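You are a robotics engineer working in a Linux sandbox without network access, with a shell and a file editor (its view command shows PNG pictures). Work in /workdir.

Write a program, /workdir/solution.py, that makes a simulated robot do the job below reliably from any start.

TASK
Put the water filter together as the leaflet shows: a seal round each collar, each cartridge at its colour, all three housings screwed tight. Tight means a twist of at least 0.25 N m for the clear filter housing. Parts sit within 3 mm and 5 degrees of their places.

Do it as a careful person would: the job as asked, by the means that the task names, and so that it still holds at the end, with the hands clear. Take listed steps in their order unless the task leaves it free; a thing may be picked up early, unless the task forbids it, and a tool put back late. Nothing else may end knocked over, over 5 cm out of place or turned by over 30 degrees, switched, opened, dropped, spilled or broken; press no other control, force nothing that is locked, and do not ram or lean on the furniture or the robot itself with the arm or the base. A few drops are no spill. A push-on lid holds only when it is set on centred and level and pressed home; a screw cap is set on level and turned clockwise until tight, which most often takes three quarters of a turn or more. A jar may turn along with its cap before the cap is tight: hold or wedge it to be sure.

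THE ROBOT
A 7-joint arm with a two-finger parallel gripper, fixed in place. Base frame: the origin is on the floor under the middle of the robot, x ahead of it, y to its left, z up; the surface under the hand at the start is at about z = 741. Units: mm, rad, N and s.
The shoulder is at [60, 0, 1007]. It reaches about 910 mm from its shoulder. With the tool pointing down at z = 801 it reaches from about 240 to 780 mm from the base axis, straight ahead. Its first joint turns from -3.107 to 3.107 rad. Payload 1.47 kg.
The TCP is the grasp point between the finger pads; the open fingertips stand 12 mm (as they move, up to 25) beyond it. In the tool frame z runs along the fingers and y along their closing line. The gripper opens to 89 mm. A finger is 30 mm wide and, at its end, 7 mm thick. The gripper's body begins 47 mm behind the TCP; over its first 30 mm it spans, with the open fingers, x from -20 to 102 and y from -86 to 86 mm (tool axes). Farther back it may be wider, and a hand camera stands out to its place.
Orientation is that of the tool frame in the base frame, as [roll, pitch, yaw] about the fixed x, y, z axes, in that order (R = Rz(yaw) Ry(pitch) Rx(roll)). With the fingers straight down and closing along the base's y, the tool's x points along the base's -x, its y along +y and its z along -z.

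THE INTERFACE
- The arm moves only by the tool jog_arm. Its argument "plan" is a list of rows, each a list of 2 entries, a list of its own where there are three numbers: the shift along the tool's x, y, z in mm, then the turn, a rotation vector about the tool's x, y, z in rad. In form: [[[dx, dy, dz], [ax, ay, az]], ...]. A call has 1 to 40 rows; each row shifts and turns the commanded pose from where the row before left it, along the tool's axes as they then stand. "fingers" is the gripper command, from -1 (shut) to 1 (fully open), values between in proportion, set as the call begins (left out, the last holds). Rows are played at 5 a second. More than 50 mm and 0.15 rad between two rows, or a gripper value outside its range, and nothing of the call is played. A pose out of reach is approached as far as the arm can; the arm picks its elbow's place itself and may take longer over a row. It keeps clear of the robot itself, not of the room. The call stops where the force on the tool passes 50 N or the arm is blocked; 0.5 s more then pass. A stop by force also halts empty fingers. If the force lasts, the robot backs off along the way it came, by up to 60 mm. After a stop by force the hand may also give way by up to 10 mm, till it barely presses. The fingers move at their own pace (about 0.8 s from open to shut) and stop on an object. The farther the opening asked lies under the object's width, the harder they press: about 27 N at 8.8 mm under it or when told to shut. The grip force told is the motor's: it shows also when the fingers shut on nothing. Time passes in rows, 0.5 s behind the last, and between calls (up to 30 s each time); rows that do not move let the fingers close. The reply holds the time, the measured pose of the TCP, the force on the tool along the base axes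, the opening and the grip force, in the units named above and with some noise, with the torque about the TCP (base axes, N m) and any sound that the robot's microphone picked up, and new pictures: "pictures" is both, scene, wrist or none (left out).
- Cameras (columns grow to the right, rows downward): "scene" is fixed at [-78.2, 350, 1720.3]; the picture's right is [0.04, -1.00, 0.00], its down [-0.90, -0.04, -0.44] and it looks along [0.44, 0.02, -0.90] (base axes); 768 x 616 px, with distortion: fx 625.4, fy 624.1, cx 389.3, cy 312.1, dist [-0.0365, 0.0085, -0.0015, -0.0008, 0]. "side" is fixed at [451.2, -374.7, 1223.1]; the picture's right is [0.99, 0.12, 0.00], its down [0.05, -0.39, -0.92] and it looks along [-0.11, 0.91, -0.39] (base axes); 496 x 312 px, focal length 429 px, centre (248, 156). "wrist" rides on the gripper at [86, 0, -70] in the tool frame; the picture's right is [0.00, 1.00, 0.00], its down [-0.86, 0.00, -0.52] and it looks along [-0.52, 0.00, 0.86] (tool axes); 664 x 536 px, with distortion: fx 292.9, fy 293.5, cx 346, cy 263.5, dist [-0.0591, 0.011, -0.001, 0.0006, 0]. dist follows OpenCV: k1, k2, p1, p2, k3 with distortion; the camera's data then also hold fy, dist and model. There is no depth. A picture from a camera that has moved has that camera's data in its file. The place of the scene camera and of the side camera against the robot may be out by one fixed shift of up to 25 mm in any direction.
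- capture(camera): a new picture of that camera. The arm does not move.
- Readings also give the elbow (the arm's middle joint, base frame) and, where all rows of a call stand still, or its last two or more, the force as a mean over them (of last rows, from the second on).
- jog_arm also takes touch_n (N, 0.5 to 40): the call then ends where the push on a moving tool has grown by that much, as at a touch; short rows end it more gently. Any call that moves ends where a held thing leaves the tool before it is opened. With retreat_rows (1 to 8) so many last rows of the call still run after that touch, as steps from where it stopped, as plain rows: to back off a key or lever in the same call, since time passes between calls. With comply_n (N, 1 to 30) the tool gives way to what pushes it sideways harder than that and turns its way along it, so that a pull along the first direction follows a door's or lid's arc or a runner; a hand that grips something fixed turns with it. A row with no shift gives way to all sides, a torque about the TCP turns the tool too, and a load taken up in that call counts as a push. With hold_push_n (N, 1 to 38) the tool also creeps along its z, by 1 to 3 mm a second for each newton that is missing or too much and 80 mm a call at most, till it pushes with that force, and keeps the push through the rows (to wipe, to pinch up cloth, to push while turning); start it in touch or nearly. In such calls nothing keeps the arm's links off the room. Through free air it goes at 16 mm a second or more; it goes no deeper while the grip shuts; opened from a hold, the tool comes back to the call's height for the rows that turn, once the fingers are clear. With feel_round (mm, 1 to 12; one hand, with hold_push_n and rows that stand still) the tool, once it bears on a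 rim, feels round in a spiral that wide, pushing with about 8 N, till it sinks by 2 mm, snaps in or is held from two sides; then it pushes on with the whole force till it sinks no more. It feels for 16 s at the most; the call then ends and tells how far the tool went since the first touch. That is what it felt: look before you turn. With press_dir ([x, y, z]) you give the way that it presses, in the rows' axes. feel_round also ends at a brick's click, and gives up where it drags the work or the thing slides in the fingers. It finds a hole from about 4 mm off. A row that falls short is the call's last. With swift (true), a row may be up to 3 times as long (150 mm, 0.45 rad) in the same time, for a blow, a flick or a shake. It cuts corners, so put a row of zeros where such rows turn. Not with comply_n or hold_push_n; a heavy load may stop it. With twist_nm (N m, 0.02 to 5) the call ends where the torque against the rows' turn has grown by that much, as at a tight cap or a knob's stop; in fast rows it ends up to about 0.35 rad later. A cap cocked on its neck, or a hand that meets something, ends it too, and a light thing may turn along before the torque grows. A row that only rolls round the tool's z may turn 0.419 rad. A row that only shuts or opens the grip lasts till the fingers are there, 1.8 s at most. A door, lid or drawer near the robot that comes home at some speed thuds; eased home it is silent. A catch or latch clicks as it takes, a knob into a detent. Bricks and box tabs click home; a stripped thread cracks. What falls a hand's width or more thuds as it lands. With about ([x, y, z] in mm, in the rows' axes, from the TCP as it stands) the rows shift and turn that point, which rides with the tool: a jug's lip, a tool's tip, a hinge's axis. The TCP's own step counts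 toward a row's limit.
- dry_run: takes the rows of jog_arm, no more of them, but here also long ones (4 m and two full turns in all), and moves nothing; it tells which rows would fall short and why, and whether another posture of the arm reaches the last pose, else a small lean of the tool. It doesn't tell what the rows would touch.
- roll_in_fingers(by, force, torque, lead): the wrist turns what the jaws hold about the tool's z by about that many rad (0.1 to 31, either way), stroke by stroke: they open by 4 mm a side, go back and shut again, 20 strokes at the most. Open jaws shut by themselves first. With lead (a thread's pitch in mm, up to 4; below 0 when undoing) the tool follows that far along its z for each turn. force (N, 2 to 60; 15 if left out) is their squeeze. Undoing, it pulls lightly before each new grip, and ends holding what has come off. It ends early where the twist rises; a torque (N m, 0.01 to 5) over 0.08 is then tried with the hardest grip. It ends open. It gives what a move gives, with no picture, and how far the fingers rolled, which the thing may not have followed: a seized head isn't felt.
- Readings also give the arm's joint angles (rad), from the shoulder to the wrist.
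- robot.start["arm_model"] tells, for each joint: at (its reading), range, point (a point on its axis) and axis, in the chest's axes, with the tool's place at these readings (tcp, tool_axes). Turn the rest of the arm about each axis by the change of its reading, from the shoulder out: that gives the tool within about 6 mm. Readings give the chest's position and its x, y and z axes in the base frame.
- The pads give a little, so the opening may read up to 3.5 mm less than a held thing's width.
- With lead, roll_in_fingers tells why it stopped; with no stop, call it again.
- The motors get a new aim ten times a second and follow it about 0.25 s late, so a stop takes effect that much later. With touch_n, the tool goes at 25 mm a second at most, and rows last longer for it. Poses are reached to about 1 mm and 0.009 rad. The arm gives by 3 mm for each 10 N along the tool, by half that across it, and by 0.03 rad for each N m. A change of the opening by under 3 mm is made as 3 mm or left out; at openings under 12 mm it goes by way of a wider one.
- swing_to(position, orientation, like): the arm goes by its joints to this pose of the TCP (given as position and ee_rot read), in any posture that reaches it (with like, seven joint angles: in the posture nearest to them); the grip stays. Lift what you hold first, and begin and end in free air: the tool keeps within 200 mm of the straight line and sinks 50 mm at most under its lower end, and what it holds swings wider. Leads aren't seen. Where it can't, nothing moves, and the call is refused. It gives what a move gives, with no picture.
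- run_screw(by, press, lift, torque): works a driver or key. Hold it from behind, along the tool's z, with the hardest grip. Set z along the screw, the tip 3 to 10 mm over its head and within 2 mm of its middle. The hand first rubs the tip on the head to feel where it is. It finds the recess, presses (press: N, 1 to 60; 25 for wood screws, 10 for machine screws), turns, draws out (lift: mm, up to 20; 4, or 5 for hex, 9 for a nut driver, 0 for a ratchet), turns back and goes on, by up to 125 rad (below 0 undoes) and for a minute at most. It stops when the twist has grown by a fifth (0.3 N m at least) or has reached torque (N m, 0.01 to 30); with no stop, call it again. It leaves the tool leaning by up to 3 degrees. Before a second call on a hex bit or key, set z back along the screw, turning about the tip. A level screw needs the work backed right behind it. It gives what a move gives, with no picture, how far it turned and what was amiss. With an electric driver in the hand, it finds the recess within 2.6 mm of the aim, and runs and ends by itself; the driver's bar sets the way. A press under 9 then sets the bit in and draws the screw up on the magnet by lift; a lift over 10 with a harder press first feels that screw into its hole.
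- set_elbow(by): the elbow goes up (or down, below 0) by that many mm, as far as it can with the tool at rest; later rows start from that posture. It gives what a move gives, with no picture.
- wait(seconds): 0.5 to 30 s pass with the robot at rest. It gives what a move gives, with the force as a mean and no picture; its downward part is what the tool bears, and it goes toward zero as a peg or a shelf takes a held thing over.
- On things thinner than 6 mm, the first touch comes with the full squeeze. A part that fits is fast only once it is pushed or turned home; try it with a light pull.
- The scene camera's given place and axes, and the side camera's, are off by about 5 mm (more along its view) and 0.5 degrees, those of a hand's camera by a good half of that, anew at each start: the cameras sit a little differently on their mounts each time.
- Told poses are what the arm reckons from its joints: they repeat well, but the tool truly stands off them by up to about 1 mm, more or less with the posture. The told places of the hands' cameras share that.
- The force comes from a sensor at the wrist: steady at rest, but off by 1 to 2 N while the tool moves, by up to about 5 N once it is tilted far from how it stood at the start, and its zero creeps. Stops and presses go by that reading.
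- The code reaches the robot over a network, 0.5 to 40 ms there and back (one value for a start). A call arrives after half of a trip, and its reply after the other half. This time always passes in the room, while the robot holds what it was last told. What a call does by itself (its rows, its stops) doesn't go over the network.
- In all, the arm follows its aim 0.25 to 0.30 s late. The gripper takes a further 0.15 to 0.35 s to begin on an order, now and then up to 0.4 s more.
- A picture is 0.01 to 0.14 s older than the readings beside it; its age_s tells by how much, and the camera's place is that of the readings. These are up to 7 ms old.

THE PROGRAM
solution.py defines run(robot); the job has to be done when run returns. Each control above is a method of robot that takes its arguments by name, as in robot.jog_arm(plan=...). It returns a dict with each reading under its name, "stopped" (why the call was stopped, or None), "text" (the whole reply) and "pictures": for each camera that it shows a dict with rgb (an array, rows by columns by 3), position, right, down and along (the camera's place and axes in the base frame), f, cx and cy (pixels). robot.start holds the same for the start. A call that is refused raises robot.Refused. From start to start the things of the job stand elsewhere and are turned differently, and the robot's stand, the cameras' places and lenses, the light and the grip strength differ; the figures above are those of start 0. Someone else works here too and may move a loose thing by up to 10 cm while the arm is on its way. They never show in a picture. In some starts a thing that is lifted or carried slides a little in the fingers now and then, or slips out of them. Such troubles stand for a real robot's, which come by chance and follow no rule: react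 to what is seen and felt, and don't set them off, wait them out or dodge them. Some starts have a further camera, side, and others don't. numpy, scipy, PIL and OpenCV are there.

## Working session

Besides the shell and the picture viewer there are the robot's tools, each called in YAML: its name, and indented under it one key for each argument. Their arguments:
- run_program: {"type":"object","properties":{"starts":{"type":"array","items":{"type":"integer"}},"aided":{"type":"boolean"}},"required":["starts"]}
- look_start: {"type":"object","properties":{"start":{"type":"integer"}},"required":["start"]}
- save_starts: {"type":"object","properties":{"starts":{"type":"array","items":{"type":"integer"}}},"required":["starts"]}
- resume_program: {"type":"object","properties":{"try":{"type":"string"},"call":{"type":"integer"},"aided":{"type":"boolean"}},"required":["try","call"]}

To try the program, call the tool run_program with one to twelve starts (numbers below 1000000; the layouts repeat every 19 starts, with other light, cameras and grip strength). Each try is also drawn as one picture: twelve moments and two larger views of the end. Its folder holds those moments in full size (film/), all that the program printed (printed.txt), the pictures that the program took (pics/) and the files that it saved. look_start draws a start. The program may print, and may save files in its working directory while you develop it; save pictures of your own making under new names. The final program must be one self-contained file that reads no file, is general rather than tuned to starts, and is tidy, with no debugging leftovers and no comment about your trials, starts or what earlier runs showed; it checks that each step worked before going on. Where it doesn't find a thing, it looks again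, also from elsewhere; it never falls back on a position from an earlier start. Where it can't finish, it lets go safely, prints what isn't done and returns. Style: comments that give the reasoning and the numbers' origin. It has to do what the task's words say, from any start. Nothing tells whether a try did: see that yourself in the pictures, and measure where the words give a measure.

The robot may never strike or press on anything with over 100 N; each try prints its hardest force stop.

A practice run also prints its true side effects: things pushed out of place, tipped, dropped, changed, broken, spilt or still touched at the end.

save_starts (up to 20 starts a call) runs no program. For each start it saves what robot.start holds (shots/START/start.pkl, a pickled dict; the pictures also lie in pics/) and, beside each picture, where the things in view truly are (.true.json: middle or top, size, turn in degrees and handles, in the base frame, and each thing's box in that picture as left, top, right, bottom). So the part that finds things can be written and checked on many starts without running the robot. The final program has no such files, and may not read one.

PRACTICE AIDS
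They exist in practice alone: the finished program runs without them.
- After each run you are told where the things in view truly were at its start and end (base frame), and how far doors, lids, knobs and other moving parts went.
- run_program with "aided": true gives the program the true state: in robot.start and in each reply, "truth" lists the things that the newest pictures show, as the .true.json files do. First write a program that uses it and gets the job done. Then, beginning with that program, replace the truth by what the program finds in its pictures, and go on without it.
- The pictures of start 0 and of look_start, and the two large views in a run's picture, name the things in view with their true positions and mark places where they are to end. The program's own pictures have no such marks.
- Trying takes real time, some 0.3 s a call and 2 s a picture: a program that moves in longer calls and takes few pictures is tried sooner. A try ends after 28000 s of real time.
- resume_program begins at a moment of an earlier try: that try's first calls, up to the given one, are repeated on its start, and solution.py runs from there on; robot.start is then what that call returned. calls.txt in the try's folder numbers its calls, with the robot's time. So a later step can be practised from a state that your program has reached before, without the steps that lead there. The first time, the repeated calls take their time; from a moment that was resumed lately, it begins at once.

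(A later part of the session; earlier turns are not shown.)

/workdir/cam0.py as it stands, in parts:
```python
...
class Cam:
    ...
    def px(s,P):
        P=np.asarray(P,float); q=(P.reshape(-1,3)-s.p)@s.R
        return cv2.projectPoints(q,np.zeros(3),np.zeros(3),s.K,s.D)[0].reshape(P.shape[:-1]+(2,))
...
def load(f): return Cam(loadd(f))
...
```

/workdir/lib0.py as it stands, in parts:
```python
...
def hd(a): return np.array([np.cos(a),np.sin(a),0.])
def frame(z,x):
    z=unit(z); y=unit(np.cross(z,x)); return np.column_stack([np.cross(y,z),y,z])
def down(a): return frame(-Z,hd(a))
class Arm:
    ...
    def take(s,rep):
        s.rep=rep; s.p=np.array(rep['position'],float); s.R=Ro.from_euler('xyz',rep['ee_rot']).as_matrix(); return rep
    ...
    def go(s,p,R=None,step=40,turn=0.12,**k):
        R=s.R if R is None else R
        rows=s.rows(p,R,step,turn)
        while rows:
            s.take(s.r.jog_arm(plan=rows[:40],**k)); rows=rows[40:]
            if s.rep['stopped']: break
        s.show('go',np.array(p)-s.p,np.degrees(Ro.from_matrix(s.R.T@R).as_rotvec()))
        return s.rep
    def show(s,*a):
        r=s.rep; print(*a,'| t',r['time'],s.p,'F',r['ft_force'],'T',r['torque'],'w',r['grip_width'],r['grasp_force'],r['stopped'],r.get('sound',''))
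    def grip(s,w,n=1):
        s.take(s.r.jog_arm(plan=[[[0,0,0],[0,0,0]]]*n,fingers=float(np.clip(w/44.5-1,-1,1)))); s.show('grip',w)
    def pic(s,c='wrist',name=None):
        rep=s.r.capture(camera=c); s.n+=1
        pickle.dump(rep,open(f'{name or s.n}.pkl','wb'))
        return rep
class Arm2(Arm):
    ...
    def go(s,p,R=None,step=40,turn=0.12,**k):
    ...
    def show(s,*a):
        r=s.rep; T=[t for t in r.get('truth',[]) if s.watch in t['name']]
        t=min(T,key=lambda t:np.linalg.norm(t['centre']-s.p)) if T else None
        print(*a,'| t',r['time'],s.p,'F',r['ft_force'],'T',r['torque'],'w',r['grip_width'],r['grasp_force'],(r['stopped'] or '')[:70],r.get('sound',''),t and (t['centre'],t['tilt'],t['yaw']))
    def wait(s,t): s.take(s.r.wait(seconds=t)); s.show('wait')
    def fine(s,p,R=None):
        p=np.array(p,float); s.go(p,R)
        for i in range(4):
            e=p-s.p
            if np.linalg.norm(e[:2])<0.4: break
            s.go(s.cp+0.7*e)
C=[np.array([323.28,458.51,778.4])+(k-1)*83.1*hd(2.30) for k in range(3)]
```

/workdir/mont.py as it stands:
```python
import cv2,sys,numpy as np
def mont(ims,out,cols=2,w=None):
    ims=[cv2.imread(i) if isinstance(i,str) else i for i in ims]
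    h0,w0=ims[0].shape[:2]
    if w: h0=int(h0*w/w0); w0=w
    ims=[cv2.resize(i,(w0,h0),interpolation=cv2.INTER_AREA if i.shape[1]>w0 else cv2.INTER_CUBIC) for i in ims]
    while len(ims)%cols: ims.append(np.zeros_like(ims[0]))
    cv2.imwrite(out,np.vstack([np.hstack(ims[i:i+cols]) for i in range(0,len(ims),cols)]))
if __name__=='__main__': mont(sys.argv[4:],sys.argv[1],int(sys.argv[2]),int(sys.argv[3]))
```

run_program:
  starts: [0]
  aided: true

```text
start 0: the program ran to its end; ended at 61 s after 56 calls; force stops 0; side effects: none; picture: runs/006_start0/film.png
truly, at the start (base frame, mm): water filter base middle [307.0, 471.0, 804.0], turned 132.0 degrees; red seal ring middle [216.0, 355.0, 755.0], turned -49.0 degrees; white filter cartridge middle [521.0, 290.0, 796.0], turned 131.0 degrees; red seal ring middle [272.0, 291.0, 755.0], turned -49.0 degrees; black filter cartridge middle [426.0, 170.0, 796.0], turned 50.0 degrees; red seal ring middle [329.0, 227.0, 755.0], turned -49.0 degrees; orange filter cartridge middle [612.0, 319.0, 796.0], turned 16.0 degrees; clear filter housing middle [52.0, 481.0, 770.0], turned -75.0 degrees; clear filter housing middle [93.0, 644.0, 770.0], turned -5.0 degrees; clear filter housing middle [156.0, 718.0, 811.0], turned -64.0 degrees; seal rest middle [272.0, 291.0, 747.0], turned -49.0 degrees; water filter leaflet middle [466.0, 598.0, 874.0], turned -48.0 degrees
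truly, at the end (base frame, mm): water filter base middle [307.0, 471.0, 804.0], turned 132.0 degrees; red seal ring middle [267.0, 522.0, 792.0], turned -46.0 degrees; white filter cartridge middle [521.0, 290.0, 796.0], turned 131.0 degrees; red seal ring middle [322.0, 454.0, 781.0], turned -49.0 degrees; black filter cartridge middle [426.0, 170.0, 796.0], turned 50.0 degrees; red seal ring middle [379.0, 390.0, 781.0], turned -49.0 degrees; orange filter cartridge middle [612.0, 319.0, 796.0], turned 16.0 degrees; clear filter housing middle [52.0, 481.0, 770.0], turned -75.0 degrees; clear filter housing middle [93.0, 644.0, 770.0], turned -5.0 degrees; clear filter housing middle [156.0, 718.0, 811.0], turned -64.0 degrees; water filter leaflet middle [466.0, 598.0, 874.0], turned -48.0 degrees; seal rest middle [274.0, 290.0, 747.0], turned -49.0 degrees; clear sweets lid middle [-61.0, 779.0, 782.0], turned -45.0 degrees
 -0.4, -0.2] T [0.05, -0.03, -0.01] w 14.8 0.0   ([322.0, 454.0, 781.0], 0, -49.0)
go [-0.37  1.09  0.6 ] [ 0.09  0.17 -0.23] | t 43.2 [200.3 372.4 874.4] F [0.1, 0.0, -0.2] T [-0.01, 0.02, 0.0] w 14.8 0.0   ([218.0, 353.0, 755.0], 0, -48.0)
grip 24 | t 44.4 [200.6 373.7 875.6] F [0.0, -0.1, -0.2] T [0.02, 0.01, 0.0] w 23.5 0.1   ([218.0, 353.0, 755.0], 0, -48.0)
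go [ 0.03 -0.41  0.  ] [ 0.09  0.11 -0.23] | t 45.7 [199.9 373.9 785. ] F [0.0, -0.1, 0.1] T [0.02, 0.0, 0.0] w 23.5 0.1   ([218.0, 353.0, 755.0], 0, -48.0)
go [ 0.13 -0.61 -3.4 ] [ 0.09  0.11 -0.23] | t 47.6 [199.8 374.1 778.4] F [0.2, -0.4, 0.4] T [0.01, 0.03, 0.0] w 23.5 0.3 stopped in row 7: the force on the tool changed by as much as was aske  ([218.0, 353.0, 755.0], 0, -49.0)
go [ 0.13 -0.61  0.5 ] [ 0.09  0.11 -0.11] | t 48.4 [199.8 374.1 778.4] F [0.2, -0.2, 0.1] T [0.02, 0.02, 0.0] w 23.5 0.0   ([218.0, 353.0, 755.0], 0, -49.0)
grip 0 | t 49.9 [199.7 374.1 778.5] F [0.0, -0.1, 0.3] T [0.04, 0.02, 0.0] w 8.5 27.4   ([216.0, 355.0, 755.0], 0, -48.0)
go [-0.27 -0.41 -0.2 ] [ 0.09  0.11 -0.17] | t 51.2 [200.2 373.9 875.2] F [0.1, -0.1, -0.2] T [0.02, 0.0, 0.0] w 8.5 26.6   ([216.0, 355.0, 852.0], 0, -48.0)
go [ 0.12 -0.05  0.5 ] [ 0.03  0.06 -0.11] | t 52.8 [250.6 540.3 877.9] F [0.0, -0.1, -0.1] T [0.01, -0.02, 0.0] w 8.5 27.1   ([266.0, 522.0, 855.0], 0, -48.0)
go [ 0.12 -0.75 -0.4 ] [ 0.09  0.17 -0.11] | t 53.7 [250.6 541.  828.8] F [0.0, -0.1, -0.1] T [0.01, -0.01, 0.0] w 8.5 26.7   ([267.0, 522.0, 806.0], 0, -48.0)
go [ 0.11  0.13 -0.58] [ 0.09  0.06 -0.11] | t 54.5 [250.7 539.6 828.7] F [-0.1, 0.0, 0.0] T [0.0, -0.03, -0.01] w 8.5 26.9   ([267.0, 521.0, 805.0], 0, -48.0)
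go [ 0.03  0.38 -0.89] [ 0.09  0.17 -0.11] | t 55.2 [250.8 539.8 828.8] F [0.0, -0.1, -0.1] T [0.01, -0.01, 0.0] w 8.5 26.4   ([267.0, 521.0, 805.0], 0, -48.0)
go [-0.23 -0.   -0.07] [ 0.09  0.06 -0.11] | t 56.0 [251.  540.5 827.7] F [0.2, -0.1, 0.0] T [0.01, 0.02, 0.0] w 8.5 26.8   ([267.0, 522.0, 804.0], 0, -48.0)
go [ 0.02 -0.25 -3.2 ] [ 0.09  0.06 -0.11] | t 58.8 [250.7 540.5 819.6] F [0.0, -0.3, 0.5] T [0.02, 0.02, 0.0] w 8.5 27.1 stopped in row 11: the force on the tool changed by as much as was ask  ([267.0, 522.0, 796.0], 0, -48.0)
grip 15 | t 60.2 [250.6 540.6 819.8] F [-0.1, 0.0, 0.4] T [0.01, 0.01, 0.0] w 14.5 0.1   ([267.0, 522.0, 792.0], 22, -46.0)
go [-0.38  0.75  0.3 ] [ 0.09  0.06 -0.11] | t 61.2 [251.1 539.5 878.1] F [0.0, -0.3, -0.3] T [0.03, -0.01, 0.0] w 14.5 0.1   ([267.0, 522.0, 792.0], 22, -46.0)
```

```bash
cd /workdir; cat runs/006_start0/printed.txt | sed 's/ T \[[^]]*\]//' | grep -E "grip|stopp"; python3 -c "
from mont import *
import glob
f=sorted(glob.glob('runs/006_start0/pics/*wrist.png'))[2:]
mont([cv2.imread(i)[150:420,170:440] for i in f],'v/a.png',4,380)"; tail -1 runs/006_start0/calls.txt
```

```text
grip 24 | t 1.6 [ 456.8  276.4 1012.1] F [-0.1, 0.0, 0.0] w 23.5 0.1   ([329.0, 227.0, 755.0], 0, -49.0)
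grip 24 | t 5.4 [312.3 245.6 875.2] F [0.0, 0.1, 0.1] w 23.5 0.1   ([329.0, 227.0, 755.0], 0, -49.0)
go [ 0.23 -0.51 -3.5 ] [-0.09  0.06 -0.17] | t 9.8 [312.7 246.  778.5] F [0.1, 0.0, 0.1] w 23.5 0.2 stopped in row 7: the force on the tool changed by as much as was aske  ([329.0, 227.0, 755.0], 0, -49.0)
grip 0 | t 12.1 [312.7 245.9 778.5] F [-0.1, -0.1, 0.1] w 8.5 26.9   ([329.0, 227.0, 755.0], 0, -49.0)
go [-0.36  0.18 -2.8 ] [ 0.09 -0.11 -0.23] | t 20.8 [362.8 415.  819.2] F [0.1, -0.3, 0.5] w 8.5 26.9 stopped in row 13: the force on the tool changed by as much as was ask  ([379.0, 397.0, 796.0], 0, -49.0)
grip 15 | t 22.2 [362.7 415.1 819.4] F [-0.2, 0.1, 0.6] w 14.5 0.0   ([378.0, 394.0, 790.0], 19, -48.0)
grip 24 | t 25.7 [256.3 309.6 875.5] F [0.0, -0.1, 0.0] w 23.5 0.0   ([274.0, 289.0, 755.0], 0, -48.0)
go [ 0.03 -0.71 -3.5 ] [ 0.09  0.11 -0.11] | t 28.7 [255.9 310.2 778.5] F [-0.2, -0.2, 0.4] w 23.5 0.1 stopped in row 7: the force on the tool changed by as much as was aske  ([274.0, 289.0, 755.0], 0, -48.0)
grip 0 | t 31.0 [256.  309.9 779. ] F [-0.2, -0.1, -0.1] w 8.5 27.1   ([272.0, 291.0, 755.0], 0, -49.0)
go [-0.26 -0.33 -3.1 ] [ 0.09  0.11 -0.11] | t 39.3 [306.2 476.5 819.5] F [0.1, -0.1, 0.0] w 8.5 26.8 stopped in row 11: the force on the tool changed by as much as was ask  ([322.0, 458.0, 796.0], 1, -49.0)
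grip 15 | t 40.7 [306.3 476.5 819.7] F [0.2, -0.1, 0.5] w 14.8 0.1   ([322.0, 454.0, 781.0], 0, -49.0)
grip 24 | t 44.4 [200.6 373.7 875.6] F [0.0, -0.1, -0.2] w 23.5 0.1   ([218.0, 353.0, 755.0], 0, -48.0)
go [ 0.13 -0.61 -3.4 ] [ 0.09  0.11 -0.23] | t 47.6 [199.8 374.1 778.4] F [0.2, -0.4, 0.4] w 23.5 0.3 stopped in row 7: the force on the tool changed by as much as was aske  ([218.0, 353.0, 755.0], 0, -49.0)
grip 0 | t 49.9 [199.7 374.1 778.5] F [0.0, -0.1, 0.3] w 8.5 27.4   ([216.0, 355.0, 755.0], 0, -48.0)
go [ 0.02 -0.25 -3.2 ] [ 0.09  0.06 -0.11] | t 58.8 [250.7 540.5 819.6] F [0.0, -0.3, 0.5] w 8.5 27.1 stopped in row 11: the force on the tool changed by as much as was ask  ([267.0, 522.0, 796.0], 0, -48.0)
grip 15 | t 60.2 [250.6 540.6 819.8] F [-0.1, 0.0, 0.4] w 14.5 0.1   ([267.0, 522.0, 792.0], 22, -46.0)
56 61.2 s capture
```

View /workdir/v/a.png

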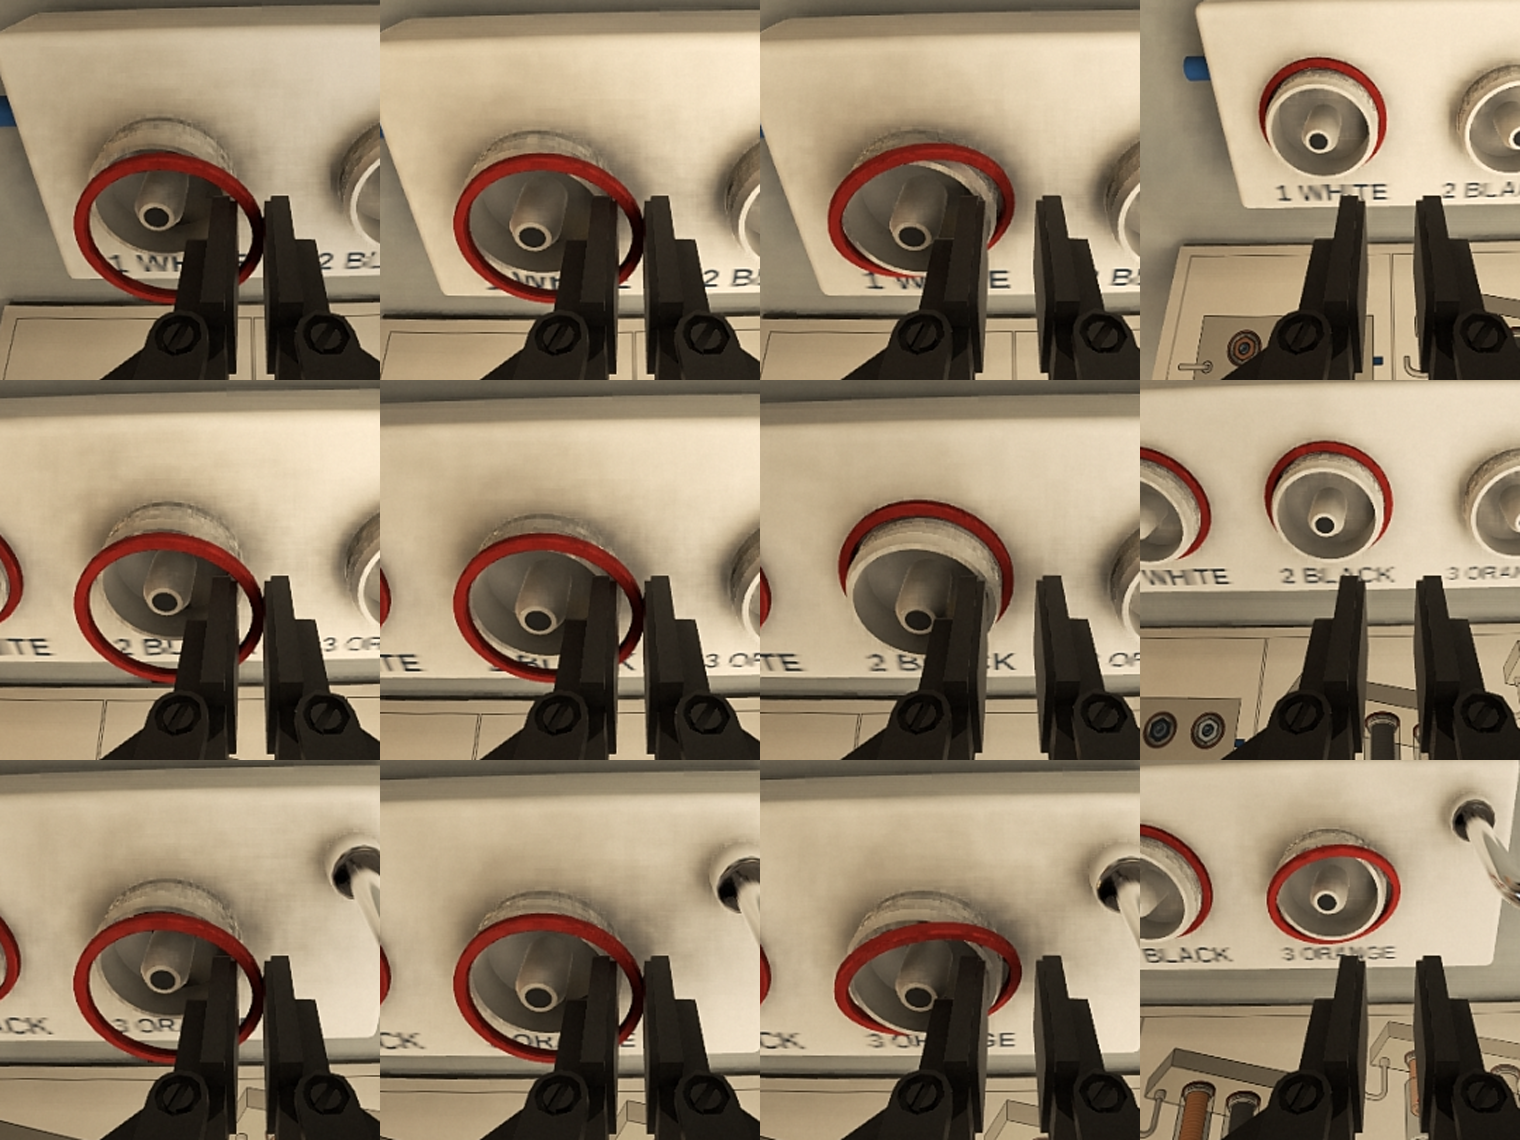

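```bash
cd /workdir; cat lib0.py > solution.py; cat >> solution.py <<'E'
def run(robot):
    a=Arm2(robot); a.show=lambda *k:None
    c=C[1]+[0,0,24]
    back=np.radians(-139)
    cam=np.array([84,0,-70.7])
    def view(pt,dist,el,az,off=0):
        el=np.radians(el);az=back+np.radians(az)
        d=-(hd(az)*np.cos(el)+Z*np.sin(el))
        Rc=frame(d,hd(az))
        R=Rc@Ro.from_rotvec([0,0.545+np.radians(off),0]).as_matrix()
        a.go(pt-d*dist-R@cam,R); a.wait(0.5); r=a.pic(); print(a.p,a.rep['ft_force'],a.rep['joint angles'])
    view(c,300,80,20)
    for az in (0,-60,-120,-180):
        view(c,330,85,az,-10);view(c,230,80,az,-20);view(c,240,59,az);view(c,330,59,az)
    view(c,300,80,-90);view(c,300,80,0);view(c,150,85,0);view(c,150,59,0);view(c,150,80,0,-21)
E
```

```text
(no output)
```

run_program:
  starts: [0]
  aided: true

```text
start 0: the program ran to its end; ended at 59 s after 66 calls; force stops 0; side effects: none; picture: runs/007_start0/film.png
truly, at the start (base frame, mm): water filter base middle [307.0, 471.0, 804.0], turned 132.0 degrees; red seal ring middle [216.0, 355.0, 755.0], turned -49.0 degrees; white filter cartridge middle [521.0, 290.0, 796.0], turned 131.0 degrees; red seal ring middle [272.0, 291.0, 755.0], turned -49.0 degrees; black filter cartridge middle [426.0, 170.0, 796.0], turned 50.0 degrees; red seal ring middle [329.0, 227.0, 755.0], turned -49.0 degrees; orange filter cartridge middle [612.0, 319.0, 796.0], turned 16.0 degrees; clear filter housing middle [52.0, 481.0, 770.0], turned -75.0 degrees; clear filter housing middle [93.0, 644.0, 770.0], turned -5.0 degrees; clear filter housing middle [156.0, 718.0, 811.0], turned -64.0 degrees; seal rest middle [272.0, 291.0, 747.0], turned -49.0 degrees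; water filter leaflet middle [466.0, 598.0, 874.0], turned -48.0 degrees
truly, at the end (base frame, mm): water filter base middle [307.0, 471.0, 804.0], turned 132.0 degrees; red seal ring middle [216.0, 355.0, 755.0], turned -49.0 degrees; white filter cartridge middle [521.0, 290.0, 796.0], turned 131.0 degrees; red seal ring middle [272.0, 291.0, 755.0], turned -49.0 degrees; black filter cartridge middle [426.0, 170.0, 796.0], turned 50.0 degrees; red seal ring middle [329.0, 227.0, 755.0], turned -49.0 degrees; orange filter cartridge middle [612.0, 319.0, 796.0], turned 16.0 degrees; clear filter housing middle [52.0, 481.0, 770.0], turned -75.0 degrees; clear filter housing middle [93.0, 644.0, 770.0], turned -5.0 degrees; clear filter housing middle [156.0, 718.0, 811.0], turned -64.0 degrees; water filter leaflet middle [466.0, 598.0, 874.0], turned -48.0 degrees; seal rest middle [272.0, 291.0, 747.0], turned -49.0 degrees
[ 323.5  459.3 1001.7] [-0.1, -0.6, 0.0] [0.826, 0.574, 0.353, 1.152, -0.157, 1.815, -3.054]
[ 347.1  480.  1040.3] [-0.1, -0.6, -0.3] [0.824, 0.623, 0.311, 0.956, -0.077, 1.85, -2.77]
[355.3 486.1 957. ] [0.0, -0.1, 0.1] [0.756, 0.374, 0.321, 1.599, -0.117, 1.211, -2.759]
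[293.5 432.2 937.3] [0.0, 0.0, 0.0] [0.728, 0.112, 0.358, 2.002, -0.042, 1.044, -2.754]
[ 258.4  401.9 1014.4] [0.0, -0.2, -0.1] [0.724, -0.099, 0.37, 2.004, 0.042, 1.237, -2.78]
[ 353.5  448.2 1040.3] [0.0, -0.3, -0.2] [0.702, 0.281, 0.206, 1.487, 0.211, 1.477, -1.934]
[363.8 444.4 957.1] [0.0, -0.1, -0.2] [0.78, 0.248, 0.202, 1.763, -0.03, 1.147, -1.824]
[285.8 471.4 937.4] [0.0, 0.0, -0.1] [0.874, 0.211, 0.269, 1.874, -0.061, 1.068, -1.644]
[ 241.9  487.  1014.9] [0.1, -0.1, -0.1] [0.916, 0.152, 0.319, 1.726, -0.045, 1.272, -1.564]
[ 329.1  427.5 1040.7] [0.2, 0.3, -0.2] [0.742, -0.066, 0.178, 1.965, 0.251, 1.061, -0.948]
[330.8 417.1 957.3] [0.0, 0.0, -0.1] [0.773, 0.091, 0.223, 1.969, -0.01, 1.068, -0.761]
[315.5 497.8 937.9] [-0.1, -0.1, -0.2] [0.918, 0.323, 0.202, 1.719, -0.068, 1.101, -0.621]
[ 306.8  543.  1014.9] [-0.1, -0.2, -0.2] [0.976, 0.431, 0.225, 1.346, -0.093, 1.37, -0.565]
[ 299.2  437.6 1040.8] [0.4, 0.5, -0.1] [0.93, -0.136, 0.173, 2.058, -0.105, 0.956, 0.442]
[290.7 431.  957.5] [0.1, -0.1, -0.1] [0.916, 0.059, 0.171, 2.005, -0.023, 1.058, 0.382]
[353.3 485.1 937.4] [0.1, -0.2, -0.1] [0.899, 0.347, 0.152, 1.682, -0.061, 1.112, 0.349]
[ 388.2  515.2 1015.4] [0.0, -0.3, -0.1] [0.901, 0.489, 0.148, 1.251, -0.073, 1.403, 0.328]
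[ 323.9  458.9 1002.9] [0.4, -0.2, -0.2] [0.565, 0.122, 0.36, 1.854, 0.358, 1.121, -1.508]
[ 323.7  459.3 1002.7] [0.0, -0.7, -0.1] [0.691, 0.565, 0.468, 1.194, -0.096, 1.775, -2.717]
[346.5 479.6 852.1] [-0.2, -0.8, 0.0] [0.742, 0.852, 0.401, 1.161, -0.145, 1.611, -2.751]
[328.2 463.1 861.1] [0.0, -0.2, -0.1] [0.639, 0.374, 0.445, 1.915, -0.194, 0.906, -2.681]
[366.9 496.3 880.5] [0.1, -0.2, -0.1] [0.665, 0.499, 0.426, 1.669, -0.236, 1.028, -2.691]
```

```bash
cd /workdir; cat > m2.py <<'E'
from cam0 import *
from mont import mont
import glob,copy
from scipy.optimize import least_squares
from scipy.spatial.transform import Rotation as Ro
cs=[load(f) for f in sorted(glob.glob('runs/007_start0/pics/*wrist.png'))[1:]]
pat=[]
def dot(c,P):
    g=np.arange(-14,14.1,.25);X,Y=np.meshgrid(g,g)
    uv=c.px(P+np.dstack([X,Y,0*X])).astype(np.float32)
    I=cv2.remap(c.rgb.mean(2).astype(np.float32),uv,None,cv2.INTER_CUBIC)
    k=np.arange(-5.5,5.6,.25);r=np.hypot(*np.meshgrid(k,k))
    K=-1.*(r<3.3)/(r<3.3).sum()+((r>4.2)&(r<5.5))/((r>4.2)&(r<5.5)).sum()
    S=cv2.filter2D(I,-1,K);j=np.unravel_index(S.argmax(),S.shape)
    if S.max()<50: return None
    w=np.clip(S-.8*S.max(),0,None)*(np.hypot(X-X[j],Y-Y[j])<3)
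    return c.px(P+[(w*X).sum()/w.sum(),(w*Y).sum()/w.sum(),0])
Ps=[np.array(p) for p in [[378,393.66,803],[322,456,803],[266.55,519,803.]]]
obs=[(i,k,dot(c,P)) for i,c in enumerate(cs) for k,P in enumerate(Ps)]; obs=[o for o in obs if o[2] is not None]
def cor(c,x):
    c=copy.copy(c); c.p=c.p+c.R@x[:3]; c.R=c.R@Ro.from_rotvec(np.radians(x[3:6])).as_matrix(); c.K=c.K.copy(); c.K[0,0]+=x[11];c.K[1,1]+=x[11];c.K[:2,2]+=x[12:14];c.D=c.D+[x[14]/100,0,0,0,0]; return c
for s in (1e-3,10):
    def res(x):
        return np.r_[np.concatenate([cor(cs[i],x).px(x[6:9]+(k-1)*x[10]*np.array([np.cos(x[9]),np.sin(x[9]),0]))-uv for i,k,uv in obs])/0.5,x[:3]/3,x[3:6]/0.3,x[11:]/s]
    r=least_squares(res,np.r_[np.zeros(6),Ps[1],2.3,82,0,0,0,0],loss='soft_l1');print(r.x,np.degrees(r.x[9]),'\n',np.sqrt(np.diag(np.linalg.inv(r.jac.T@r.jac))))
    e=r.fun[:2*len(obs)].reshape(-1,2)*.5
    for i in range(len(cs)): print(i,np.round(np.ravel([e[j] for j,o in enumerate(obs) if o[0]==i]),1),end='; ')
    print()
E
python3 m2.py
```

```text
[ -0.57   0.3   -2.4   -0.07  -0.06   0.23 322.74 454.52 800.78   2.3   85.11  -0.    -0.    -0.    -0.  ] 131.7301467544237 
 [0.25 0.27 0.35 0.05 0.05 0.08 0.07 0.07 0.35 0.   0.14 0.   0.   0.   0.  ]
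0 [ 0.3  0.   0.2 -0.1  0.2 -0.1]; 1 [-0.3 -0.  -0.2 -0.  -0.2 -0.1]; 2 [ 0.1 -0.1  0.1 -0.1  0.1 -0. ]; 3 [ 0.1  0.2  0.   0.2 -0.   0.2]; 4 [-0.2 -0.  -0.1 -0.1 -0.2 -0.1]; 5 [ 0.1  0.1 -0.1  0.2 -0.1  0.2]; 6 [ 0.2 -0.2  0.2 -0.2  0.1 -0.1]; 7 [ 0.2 -0.1  0.1 -0.   0.  -0.1]; 8 [-0.2 -0.1 -0.2 -0.2 -0.3 -0.3]; 9 [ 0.1  0.1 -0.   0.1  0.   0.1]; 10 [-0.1 -0.1  0.1 -0.   0.  -0.2]; 11 [ 0.1 -0.   0.1 -0.   0.1 -0.2]; 12 [-0.2  0.  -0.2 -0.1 -0.3 -0.3]; 13 [0.1 0.2 0.2 0.2 0.2 0.1]; 14 [ 0.1 -0.   0.2 -0.   0.2 -0. ]; 15 [-0.2 -0.1 -0.1  0.1 -0.3  0.2]; 16 [ 0.   0.1  0.1  0.1 -0.2  0.2]; 17 [0.1 0.  0.1 0.1 0.1 0.1]; 18 [ 0.2  0.1  0.2 -0.   0.3 -0. ]; 19 [ 0.  -0.   0.1 -0.1  0.1 -0.2]; 20 [-0.2  0.1 -0.1  0.2 -0.2  0.2]; 21 [-0.   0.  -0.2  0.  -0.3  0.2]; 
[ -0.56   0.29  -2.3   -0.03  -0.12   0.24 322.75 454.53 800.78   2.3   85.11  -0.1   -0.35  -0.23  -0.  ] 131.71657907148938 
 [0.25 0.28 0.73 0.22 0.16 0.09 0.07 0.07 0.35 0.   0.15 0.93 0.82 1.17 0.54]
0 [ 0.3  0.   0.2 -0.1  0.2 -0.1]; 1 [-0.3 -0.  -0.2 -0.  -0.2 -0.1]; 2 [ 0.1 -0.1  0.1 -0.1  0.1 -0. ]; 3 [0.1 0.2 0.  0.2 0.  0.2]; 4 [-0.2 -0.1 -0.1 -0.1 -0.2 -0.1]; 5 [ 0.   0.1 -0.1  0.2 -0.1  0.2]; 6 [ 0.1 -0.2  0.1 -0.2  0.1 -0. ]; 7 [ 0.2 -0.1  0.1 -0.1  0.  -0.1]; 8 [-0.2 -0.1 -0.3 -0.3 -0.3 -0.3]; 9 [ 0.   0.1 -0.   0.1  0.1  0.1]; 10 [-0.1 -0.1  0.  -0.   0.1 -0.1]; 11 [ 0.1  0.   0.1 -0.   0.1 -0.2]; 12 [-0.2  0.  -0.2 -0.1 -0.3 -0.3]; 13 [0.1 0.1 0.2 0.2 0.3 0.1]; 14 [ 0.1 -0.1  0.2 -0.1  0.2 -0. ]; 15 [-0.1 -0.1 -0.1  0.1 -0.3  0.1]; 16 [ 0.   0.   0.   0.1 -0.2  0.2]; 17 [0.1 0.  0.  0.1 0.1 0.2]; 18 [ 0.2  0.   0.2 -0.   0.3 -0. ]; 19 [ 0.  -0.1  0.  -0.1  0.2 -0.1]; 20 [-0.2  0.1 -0.1  0.2 -0.1  0.2]; 21 [-0.   0.1 -0.2  0.  -0.2  0.2]; 
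```

```bash
cd /workdir; sed 's/007_start0/002_start0/' m2.py > m3.py; python3 m3.py | head -3
sed -i 's/^C=.*/C=[np.array([322.74,454.52,778.8])+(k-1)*85*hd(np.radians(131.73)) for k in range(3)]/' lib0.py
cat lib0.py > solution.py; cat >> solution.py <<'E'
def run(robot):
    a=Arm2(robot)
    az=np.radians(-139)
    R=down(az)
    a.grip(24)
    a.go([300,300,950],R);a.pic()
    for r,c,o in zip([[329,227,755.],[272,291,755.],[216,355,755.]],C,([0,0,0],[1.5,0,0],[0,-1.5,0])):
        r=np.array(r)+R[:,1]*24.5
        a.go(r+[0,0,120],R);a.grip(24)
        a.go(r+[0,0,30],R);a.go(r+[0,0,20],R,step=1.5,touch_n=2);a.go(a.cp+[0,0,1]);a.grip(0,2)
        a.go(r+[0,0,120],R)
        c=c+R[:,1]*24.7+R@o
        a.go(c+[0,0,100]);a.fine(c+[0,0,50])
        a.go(c+[0,0,38],step=1,touch_n=2)
        a.grip(15,2)
        a.go(c+[0,0,100])
    a.watch='cart'
    for r,c,o in zip([[521,290,851.],[426,170,851.],[612,319,851.]],C,([0,0,0],[1.,0,0],[0,2,0])):
        r=np.array(r)
        a.go(a.cp*[1,1,0]+[0,0,960],fingers=0.6)
        a.go(r+[0,0,110],R);a.pic()
        a.fine(r+[0,0,0]);a.grip(0,2);a.go(r+[0,0,110]);a.pic()
        c=c+R@o
        a.go(c+[0,0,180]);a.fine(c+[0,0,140])
        a.go(c+[0,0,105],step=2,touch_n=5)
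        a.take(robot.jog_arm(plan=[[[0,0,0],[0,0,0]]]*10,hold_push_n=15));a.show('push');print(a.rep['text'][-200:])
        a.take(robot.jog_arm(plan=[[[0,0,0],[0,0,0]]]*10,hold_push_n=30));a.show('push')
        a.cp[2]=a.p[2]
        a.grip(55,2);a.wait(1);a.go(c+[0,0,180]);a.cp=a.p.copy()
    a.pic();a.pic('scene')
E
```

```text
[  0.61   0.38  -2.16  -0.2   -0.14   0.26 322.21 455.53 800.98   2.3   84.93  -0.     0.    -0.    -0.  ] 131.69152956495196 
 [0.7  0.58 0.36 0.09 0.08 0.07 0.7  0.66 0.34 0.   0.17 0.   0.   0.   0.  ]
0 [-0.2 -0.1 -0.2 -0.1 -0.3 -0. ]; 1 [-0.4  0.1 -0.   0.2  0.3  0.2]; 2 [ 0.5 -0.2  0.1 -0.2 -0.3 -0.3]; 3 [ 0.1 -0.2  0.1 -0. ]; 4 [ 0.1  0.3  0.   0.4 -0.2  0.4]; 5 []; 6 [0.1 0. ]; 7 [-0.1 -0.   0.1  0. ]; 
```

run_program:
  starts: [0]
  aided: true

```text
start 0: the program ran to its end; ended at 149 s after 106 calls; force stops 0; side effects: none; picture: runs/008_start0/film.png
truly, at the start (base frame, mm): water filter base middle [307.0, 471.0, 804.0], turned 132.0 degrees; red seal ring middle [216.0, 355.0, 755.0], turned -49.0 degrees; white filter cartridge middle [521.0, 290.0, 796.0], turned 131.0 degrees; red seal ring middle [272.0, 291.0, 755.0], turned -49.0 degrees; black filter cartridge middle [426.0, 170.0, 796.0], turned 50.0 degrees; red seal ring middle [329.0, 227.0, 755.0], turned -49.0 degrees; orange filter cartridge middle [612.0, 319.0, 796.0], turned 16.0 degrees; clear filter housing middle [52.0, 481.0, 770.0], turned -75.0 degrees; clear filter housing middle [93.0, 644.0, 770.0], turned -5.0 degrees; clear filter housing middle [156.0, 718.0, 811.0], turned -64.0 degrees; seal rest middle [272.0, 291.0, 747.0], turned -49.0 degrees; water filter leaflet middle [466.0, 598.0, 874.0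], turned -48.0 degrees
truly, at the end (base frame, mm): water filter base middle [307.0, 471.0, 804.0], turned 132.0 degrees; red seal ring middle [265.0, 518.0, 781.0], turned -48.0 degrees; white filter cartridge middle [379.0, 391.0, 834.0], turned 124.0 degrees; red seal ring middle [322.0, 455.0, 781.0], turned -50.0 degrees; black filter cartridge middle [322.0, 455.0, 834.0], turned 60.0 degrees; red seal ring middle [378.0, 392.0, 781.0], turned -48.0 degrees; orange filter cartridge middle [265.0, 518.0, 834.0], turned 38.0 degrees; clear filter housing middle [52.0, 481.0, 770.0], turned -75.0 degrees; clear filter housing middle [93.0, 644.0, 770.0], turned -5.0 degrees; clear filter housing middle [156.0, 718.0, 811.0], turned -64.0 degrees; water filter leaflet middle [466.0, 598.0, 874.0], turned -48.0 degrees; seal rest middle [273.0, 291.0, 747.0], turned -48.0 degrees; clear sweets lid middle [-61.0, 779.0, 782.0], turned -45.0 degrees
.0], 0, 56.0)
go [ 1.19 -1.04  8.6 ] [ 0.21  0.29 -0.17] | t 123.4 [320.8 454.9 950.2] F [-0.2, -0.1, 0.0] T [0.01, -0.03, 0.0] w 55.2 0.0   ([322.0, 455.0, 834.0], 0, 56.0)
go [-0.5  0.2  0.5] [ 0.09  0.29 -0.17] | t 124.7 [321.3 454.7 959.5] F [-0.2, -0.2, -0.2] T [0.02, -0.03, -0.01] w 71.2 0.1   ([322.0, 455.0, 834.0], 0, 56.0)
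go [-1.   0.3  0.5] [-0.03 -0.11 -0.11] | t 127.3 [613.  318.7 960.5] F [0.4, -0.2, 0.3] T [0.0, 0.03, 0.01] w 71.2 0.1   ([612.0, 319.0, 796.0], 0, 16.0)
go [ 0.1 -0.3  1. ] [-0.03 -0.11 -0.11] | t 128.4 [611.9 319.3 850. ] F [-0.1, -0.4, 0.0] T [0.04, -0.02, -0.02] w 71.2 0.1   ([612.0, 319.0, 796.0], 0, 16.0)
grip 0 | t 130.0 [612.3 318.9 849.7] F [0.0, -0.3, 0.0] T [0.03, -0.01, -0.01] w 38.8 27.0   ([612.0, 319.0, 796.0], 0, 16.0)
go [ 0.2 -0.1  0.7] [-0.03 -0.17 -0.11] | t 131.3 [611.8 319.1 960.3] F [0.1, -0.1, -1.3] T [0.01, 0.0, -0.01] w 38.8 26.4   ([612.0, 319.0, 907.0], 0, 16.0)
go [-0.25  0.16  0.3 ] [ 0.32  0.11 -0.11] | t 134.9 [265.1 519.3 958.5] F [-0.1, -0.1, -1.3] T [0.0, -0.01, -0.01] w 38.8 26.8   ([266.0, 521.0, 905.0], 4, 16.0)
go [ 0.55 -0.64  0.1 ] [ 0.32  0.11 -0.11] | t 135.6 [264.3 520.1 918.7] F [-0.2, -0.2, -1.4] T [0.01, -0.01, -0.02] w 38.8 26.8   ([266.0, 522.0, 865.0], 4, 17.0)
go [ 0.34 -0.58  0.77] [ 0.21  0.11 -0.11] | t 137.2 [264.9 519.6 918.1] F [0.0, -0.2, -1.3] T [0.0, -0.01, 0.0] w 38.8 26.2   ([266.0, 521.0, 865.0], 4, 16.0)
go [ -0.15  -0.64 -25.5 ] [ 0.21  0.   -0.11] | t 139.3 [265.  520.1 909.3] F [0.2, -0.3, 0.1] T [-0.03, 0.0, 0.0] w 38.8 27.8 stopped in row 8: the force on the tool changed by as much as was aske  ([266.0, 522.0, 856.0], 3, 17.0)
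push | t 141.8 [265.9 522.1 908.6] F [0.9, 0.1, 14.7] T [-0.08, -0.04, 0.01] w 38.8 27.4   ([267.0, 523.0, 856.0], 1, 17.0)
bow: [225.0, 103.1, 1232.1]
joints allow a turn about the tool's z of: [5.76, -1.047]
chest position: [-0.2, -0.3, 1007.1]
chest axes: [[1.0, 0.0, 0.0001], [0.0, 1.0, 0.0002], [-0.0001, -0.0002, 1.0]]
push | t 144.4 [265.1 524.3 887.4] F [0.4, 0.6, 21.5] T [-0.15, -0.16, 0.01] w 37.5 26.7   ([266.0, 526.0, 855.0], 2, 26.0)
grip 55 | t 146.2 [265.5 524.1 887.2] F [0.1, -0.1, 0.0] T [0.0, 0.01, 0.0] w 55.2 0.1   ([265.0, 517.0, 835.0], 1, 38.0)
wait | t 147.7 [265.5 524.1 887.3] F [0.0, -0.2, 0.0] T [0.02, 0.0, 0.0] w 55.2 0.0   ([265.0, 518.0, 834.0], 0, 38.0)
go [ 0.15  0.26 15.  ] [ 0.21  0.   -0.11] | t 148.7 [264.7 519.2 943.8] F [0.0, 0.0, 0.1] T [-0.03, 0.0, -0.01] w 55.2 0.1   ([265.0, 518.0, 834.0], 0, 38.0)
```

```bash
cd /workdir; cat runs/008_start0/printed.txt | sed 's/ T \[[^]]*\]//' | grep -E "grip 15|push|grip 55|wait|w 3[0-9]" | head -28;  tail -1 runs/008_start0/calls.txt; python3 mont.py v/a.png 4 450 $(ls runs/008_start0/pics/*.png | tail -n 8)
```

```text
grip 15 | t 21.0 [363.6 410.2 819.2] F [0.0, -0.2, 0.4] w 14.5 0.0   ([378.0, 392.0, 781.0], 0, -48.0)
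grip 15 | t 42.5 [305.7 472.5 819.7] F [0.2, -0.3, 0.5] w 14.5 0.6   ([322.0, 455.0, 781.0], 0, -50.0)
grip 15 | t 60.4 [251.2 535.4 819.4] F [0.0, -0.2, 0.0] w 14.5 0.0   ([265.0, 518.0, 781.0], 0, -48.0)
grip 0 | t 73.4 [521.4 290.1 851.7] F [0.1, -0.3, -0.1] w 38.8 26.9   ([521.0, 290.0, 796.0], 0, 131.0)
go [0.5 0.8 0.5] [ 0.09  0.   -0.17] | t 74.6 [520.5 289.2 960.5] F [0.1, -0.3, -1.1] w 38.8 26.7   ([520.0, 289.0, 905.0], 0, 130.0)
go [-0.08 -0.21  0.6 ] [ 0.09  0.   -0.17] | t 76.2 [379.4 391.3 958.2] F [0.0, 0.1, -0.9] w 38.8 27.4   ([379.0, 391.0, 903.0], 0, 130.0)
go [ 0.62 -0.11 -0.2 ] [ 0.09  0.11 -0.11] | t 77.1 [378.7 391.2 919. ] F [0.1, -0.3, -0.5] w 38.8 26.8   ([378.0, 391.0, 864.0], 0, 131.0)
go [-0.25 -0.09 -0.14] [ 0.09  0.   -0.11] | t 77.8 [380.  391.1 918.8] F [0.1, -0.3, -0.5] w 38.8 26.2   ([379.0, 391.0, 863.0], 0, 131.0)
go [ 0.27 -0.21 -0.14] [ 0.09  0.11 -0.11] | t 78.6 [379.  391.2 918.8] F [0.2, -0.2, -0.6] w 38.8 26.7   ([378.0, 391.0, 864.0], 0, 131.0)
go [ 0.22 -0.51 -5.9 ] [ 0.09  0.   -0.11] | t 82.9 [379.1 391.6 889.7] F [-0.1, -0.4, 0.4] w 38.8 27.2 stopped in row 18: the force on the tool changed by as much as was ask  ([378.0, 391.0, 834.0], 0, 131.0)
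push | t 85.4 [380.  392.4 889.6] F [-1.6, -3.6, 13.2] w 38.8 26.6   ([379.0, 392.0, 834.0], 0, 131.0)
push | t 88.0 [381.9 394.  860.1] F [0.8, -0.6, 16.8] w 38.8 26.8   ([379.0, 392.0, 834.0], 0, 131.0)
grip 55 | t 89.9 [381.9 393.8 860.1] F [0.2, -0.1, -0.1] w 54.8 0.0   ([379.0, 392.0, 834.0], 0, 131.0)
wait | t 91.4 [381.9 393.8 860.1] F [0.1, 0.0, -0.1] w 54.8 0.0   ([379.0, 392.0, 834.0], 0, 131.0)
grip 0 | t 101.8 [425.9 170.2 851.4] F [0.1, -0.3, 0.0] w 38.5 26.8   ([426.0, 171.0, 796.0], 0, 50.0)
go [ 0.8 -0.8  0.2] [-0.03  0.11 -0.23] | t 103.0 [425.2 170.8 960.8] F [0.2, -0.1, -1.1] w 38.5 26.5   ([425.0, 171.0, 906.0], 0, 50.0)
go [ 0.49 -0.14  0.9 ] [-0.03  0.11 -0.23] | t 105.3 [321.5 454.  957.9] F [0.1, -0.1, -0.9] w 38.5 26.5   ([321.0, 454.0, 903.0], 2, 50.0)
go [ 0.69 -0.94  0.1 ] [ 0.03  0.17 -0.11] | t 106.0 [321.3 454.8 918.7] F [0.0, -0.2, -0.7] w 38.5 26.3   ([321.0, 454.0, 863.0], 1, 50.0)
go [-0.04 -0.19 -0.13] [ 0.03  0.06 -0.23] | t 106.8 [322.5 453.4 919. ] F [0.1, -0.2, -0.9] w 38.5 26.1   ([322.0, 453.0, 864.0], 2, 50.0)
go [ 0.6  -1.37  0.03] [-0.09  0.06 -0.23] | t 107.5 [321.5 454.9 918.7] F [0.1, -0.3, -0.9] w 38.5 26.6   ([321.0, 454.0, 863.0], 2, 50.0)
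go [ 0.84 -0.89  0.8 ] [ 0.03  0.06 -0.23] | t 108.3 [321.6 453.7 918. ] F [0.0, -0.3, -1.0] w 38.5 26.4   ([321.0, 453.0, 863.0], 2, 50.0)
go [ 0.01 -0.68  0.26] [ 0.03  0.06 -0.23] | t 109.1 [322.7 453.6 919.1] F [0.0, -0.3, -1.0] w 38.5 26.4   ([322.0, 453.0, 864.0], 2, 50.0)
go [ 0.39 -1.04 -5.8 ] [-0.09  0.06 -0.23] | t 113.1 [321.6 454.9 889.6] F [0.3, -0.5, 0.2] w 38.5 26.7 stopped in row 18: the force on the tool changed by as much as was ask  ([322.0, 455.0, 834.0], 0, 50.0)
push | t 115.7 [322.3 455.9 889.8] F [0.1, -4.3, 14.7] w 38.5 25.8   ([322.0, 456.0, 835.0], 1, 51.0)
push | t 118.2 [323.7 456.6 857.5] F [2.6, -2.6, 15.0] w 37.5 25.0   ([322.0, 455.0, 834.0], 0, 56.0)
grip 55 | t 120.6 [323.4 456.3 857.5] F [0.0, -0.1, 0.0] w 55.2 0.1   ([322.0, 455.0, 834.0], 0, 56.0)
wait | t 122.1 [323.4 456.3 857.5] F [0.0, 0.0, 0.0] w 55.2 0.0   ([322.0, 455.0, 834.0], 0, 56.0)
grip 0 | t 130.0 [612.3 318.9 849.7] F [0.0, -0.3, 0.0] w 38.8 27.0   ([612.0, 319.0, 796.0], 0, 16.0)
106 148.7 s capture
```

View /workdir/v/a.png

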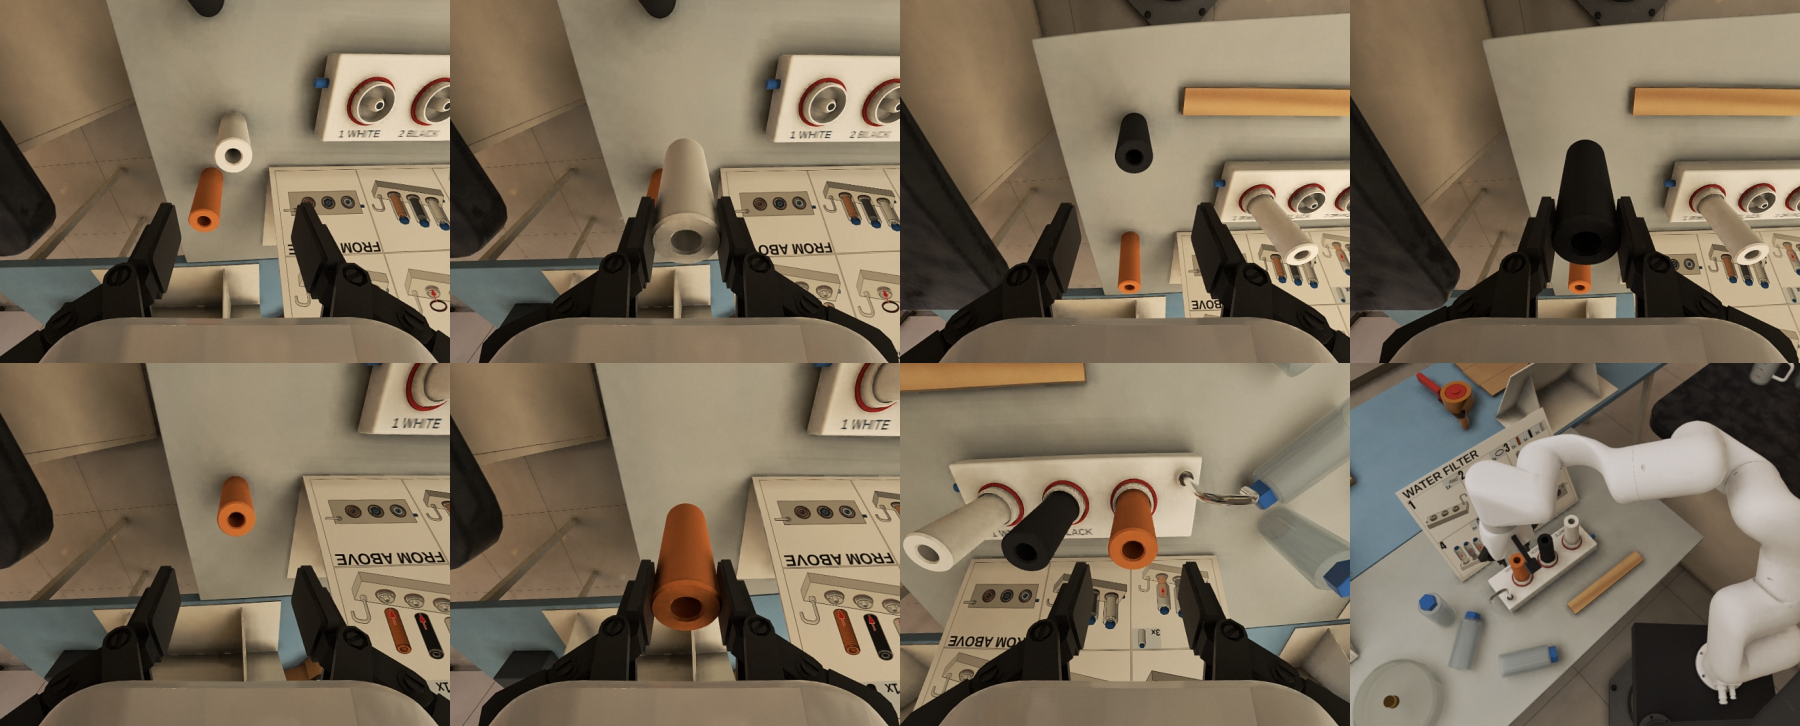

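```bash
cd /workdir; cat lib0.py > solution.py; cat >> solution.py <<'E'
def run(robot):
    a=Arm2(robot);a.watch='housing'
    R=down(np.radians(-64-60))
    a.go(a.cp*[1,1,0]+[0,0,1020],fingers=0.8)
    r=np.array([156,718,880.])
    a.go(r+[0,0,100],R);a.pic()
    a.fine(r+[0,0,8]);a.grip(0,2);a.pic();a.go(r+[0,0,180]);a.pic()
    c=C[0]
    a.go(c+[0,0,280],step=30);a.fine(c+[0,0,268]);a.pic();print(a.rep['joint angles'])
    a.go(c+[0,0,175],step=5,touch_n=4);a.fine(c+[0,0,172]);a.pic()
    a.go(c+[0,0,145],step=1.5,touch_n=5)
    for i in range(22):
        a.take(robot.jog_arm(plan=[[[0,0,0],[0,0,0.125]]]*2,hold_push_n=5,twist_nm=0.3));a.show('turn',i)
        if a.rep['stopped'] or abs(a.rep['torque'][2])>0.5: print(a.rep['text']);break
    a.pic()
E
```

```text
(no output)
```

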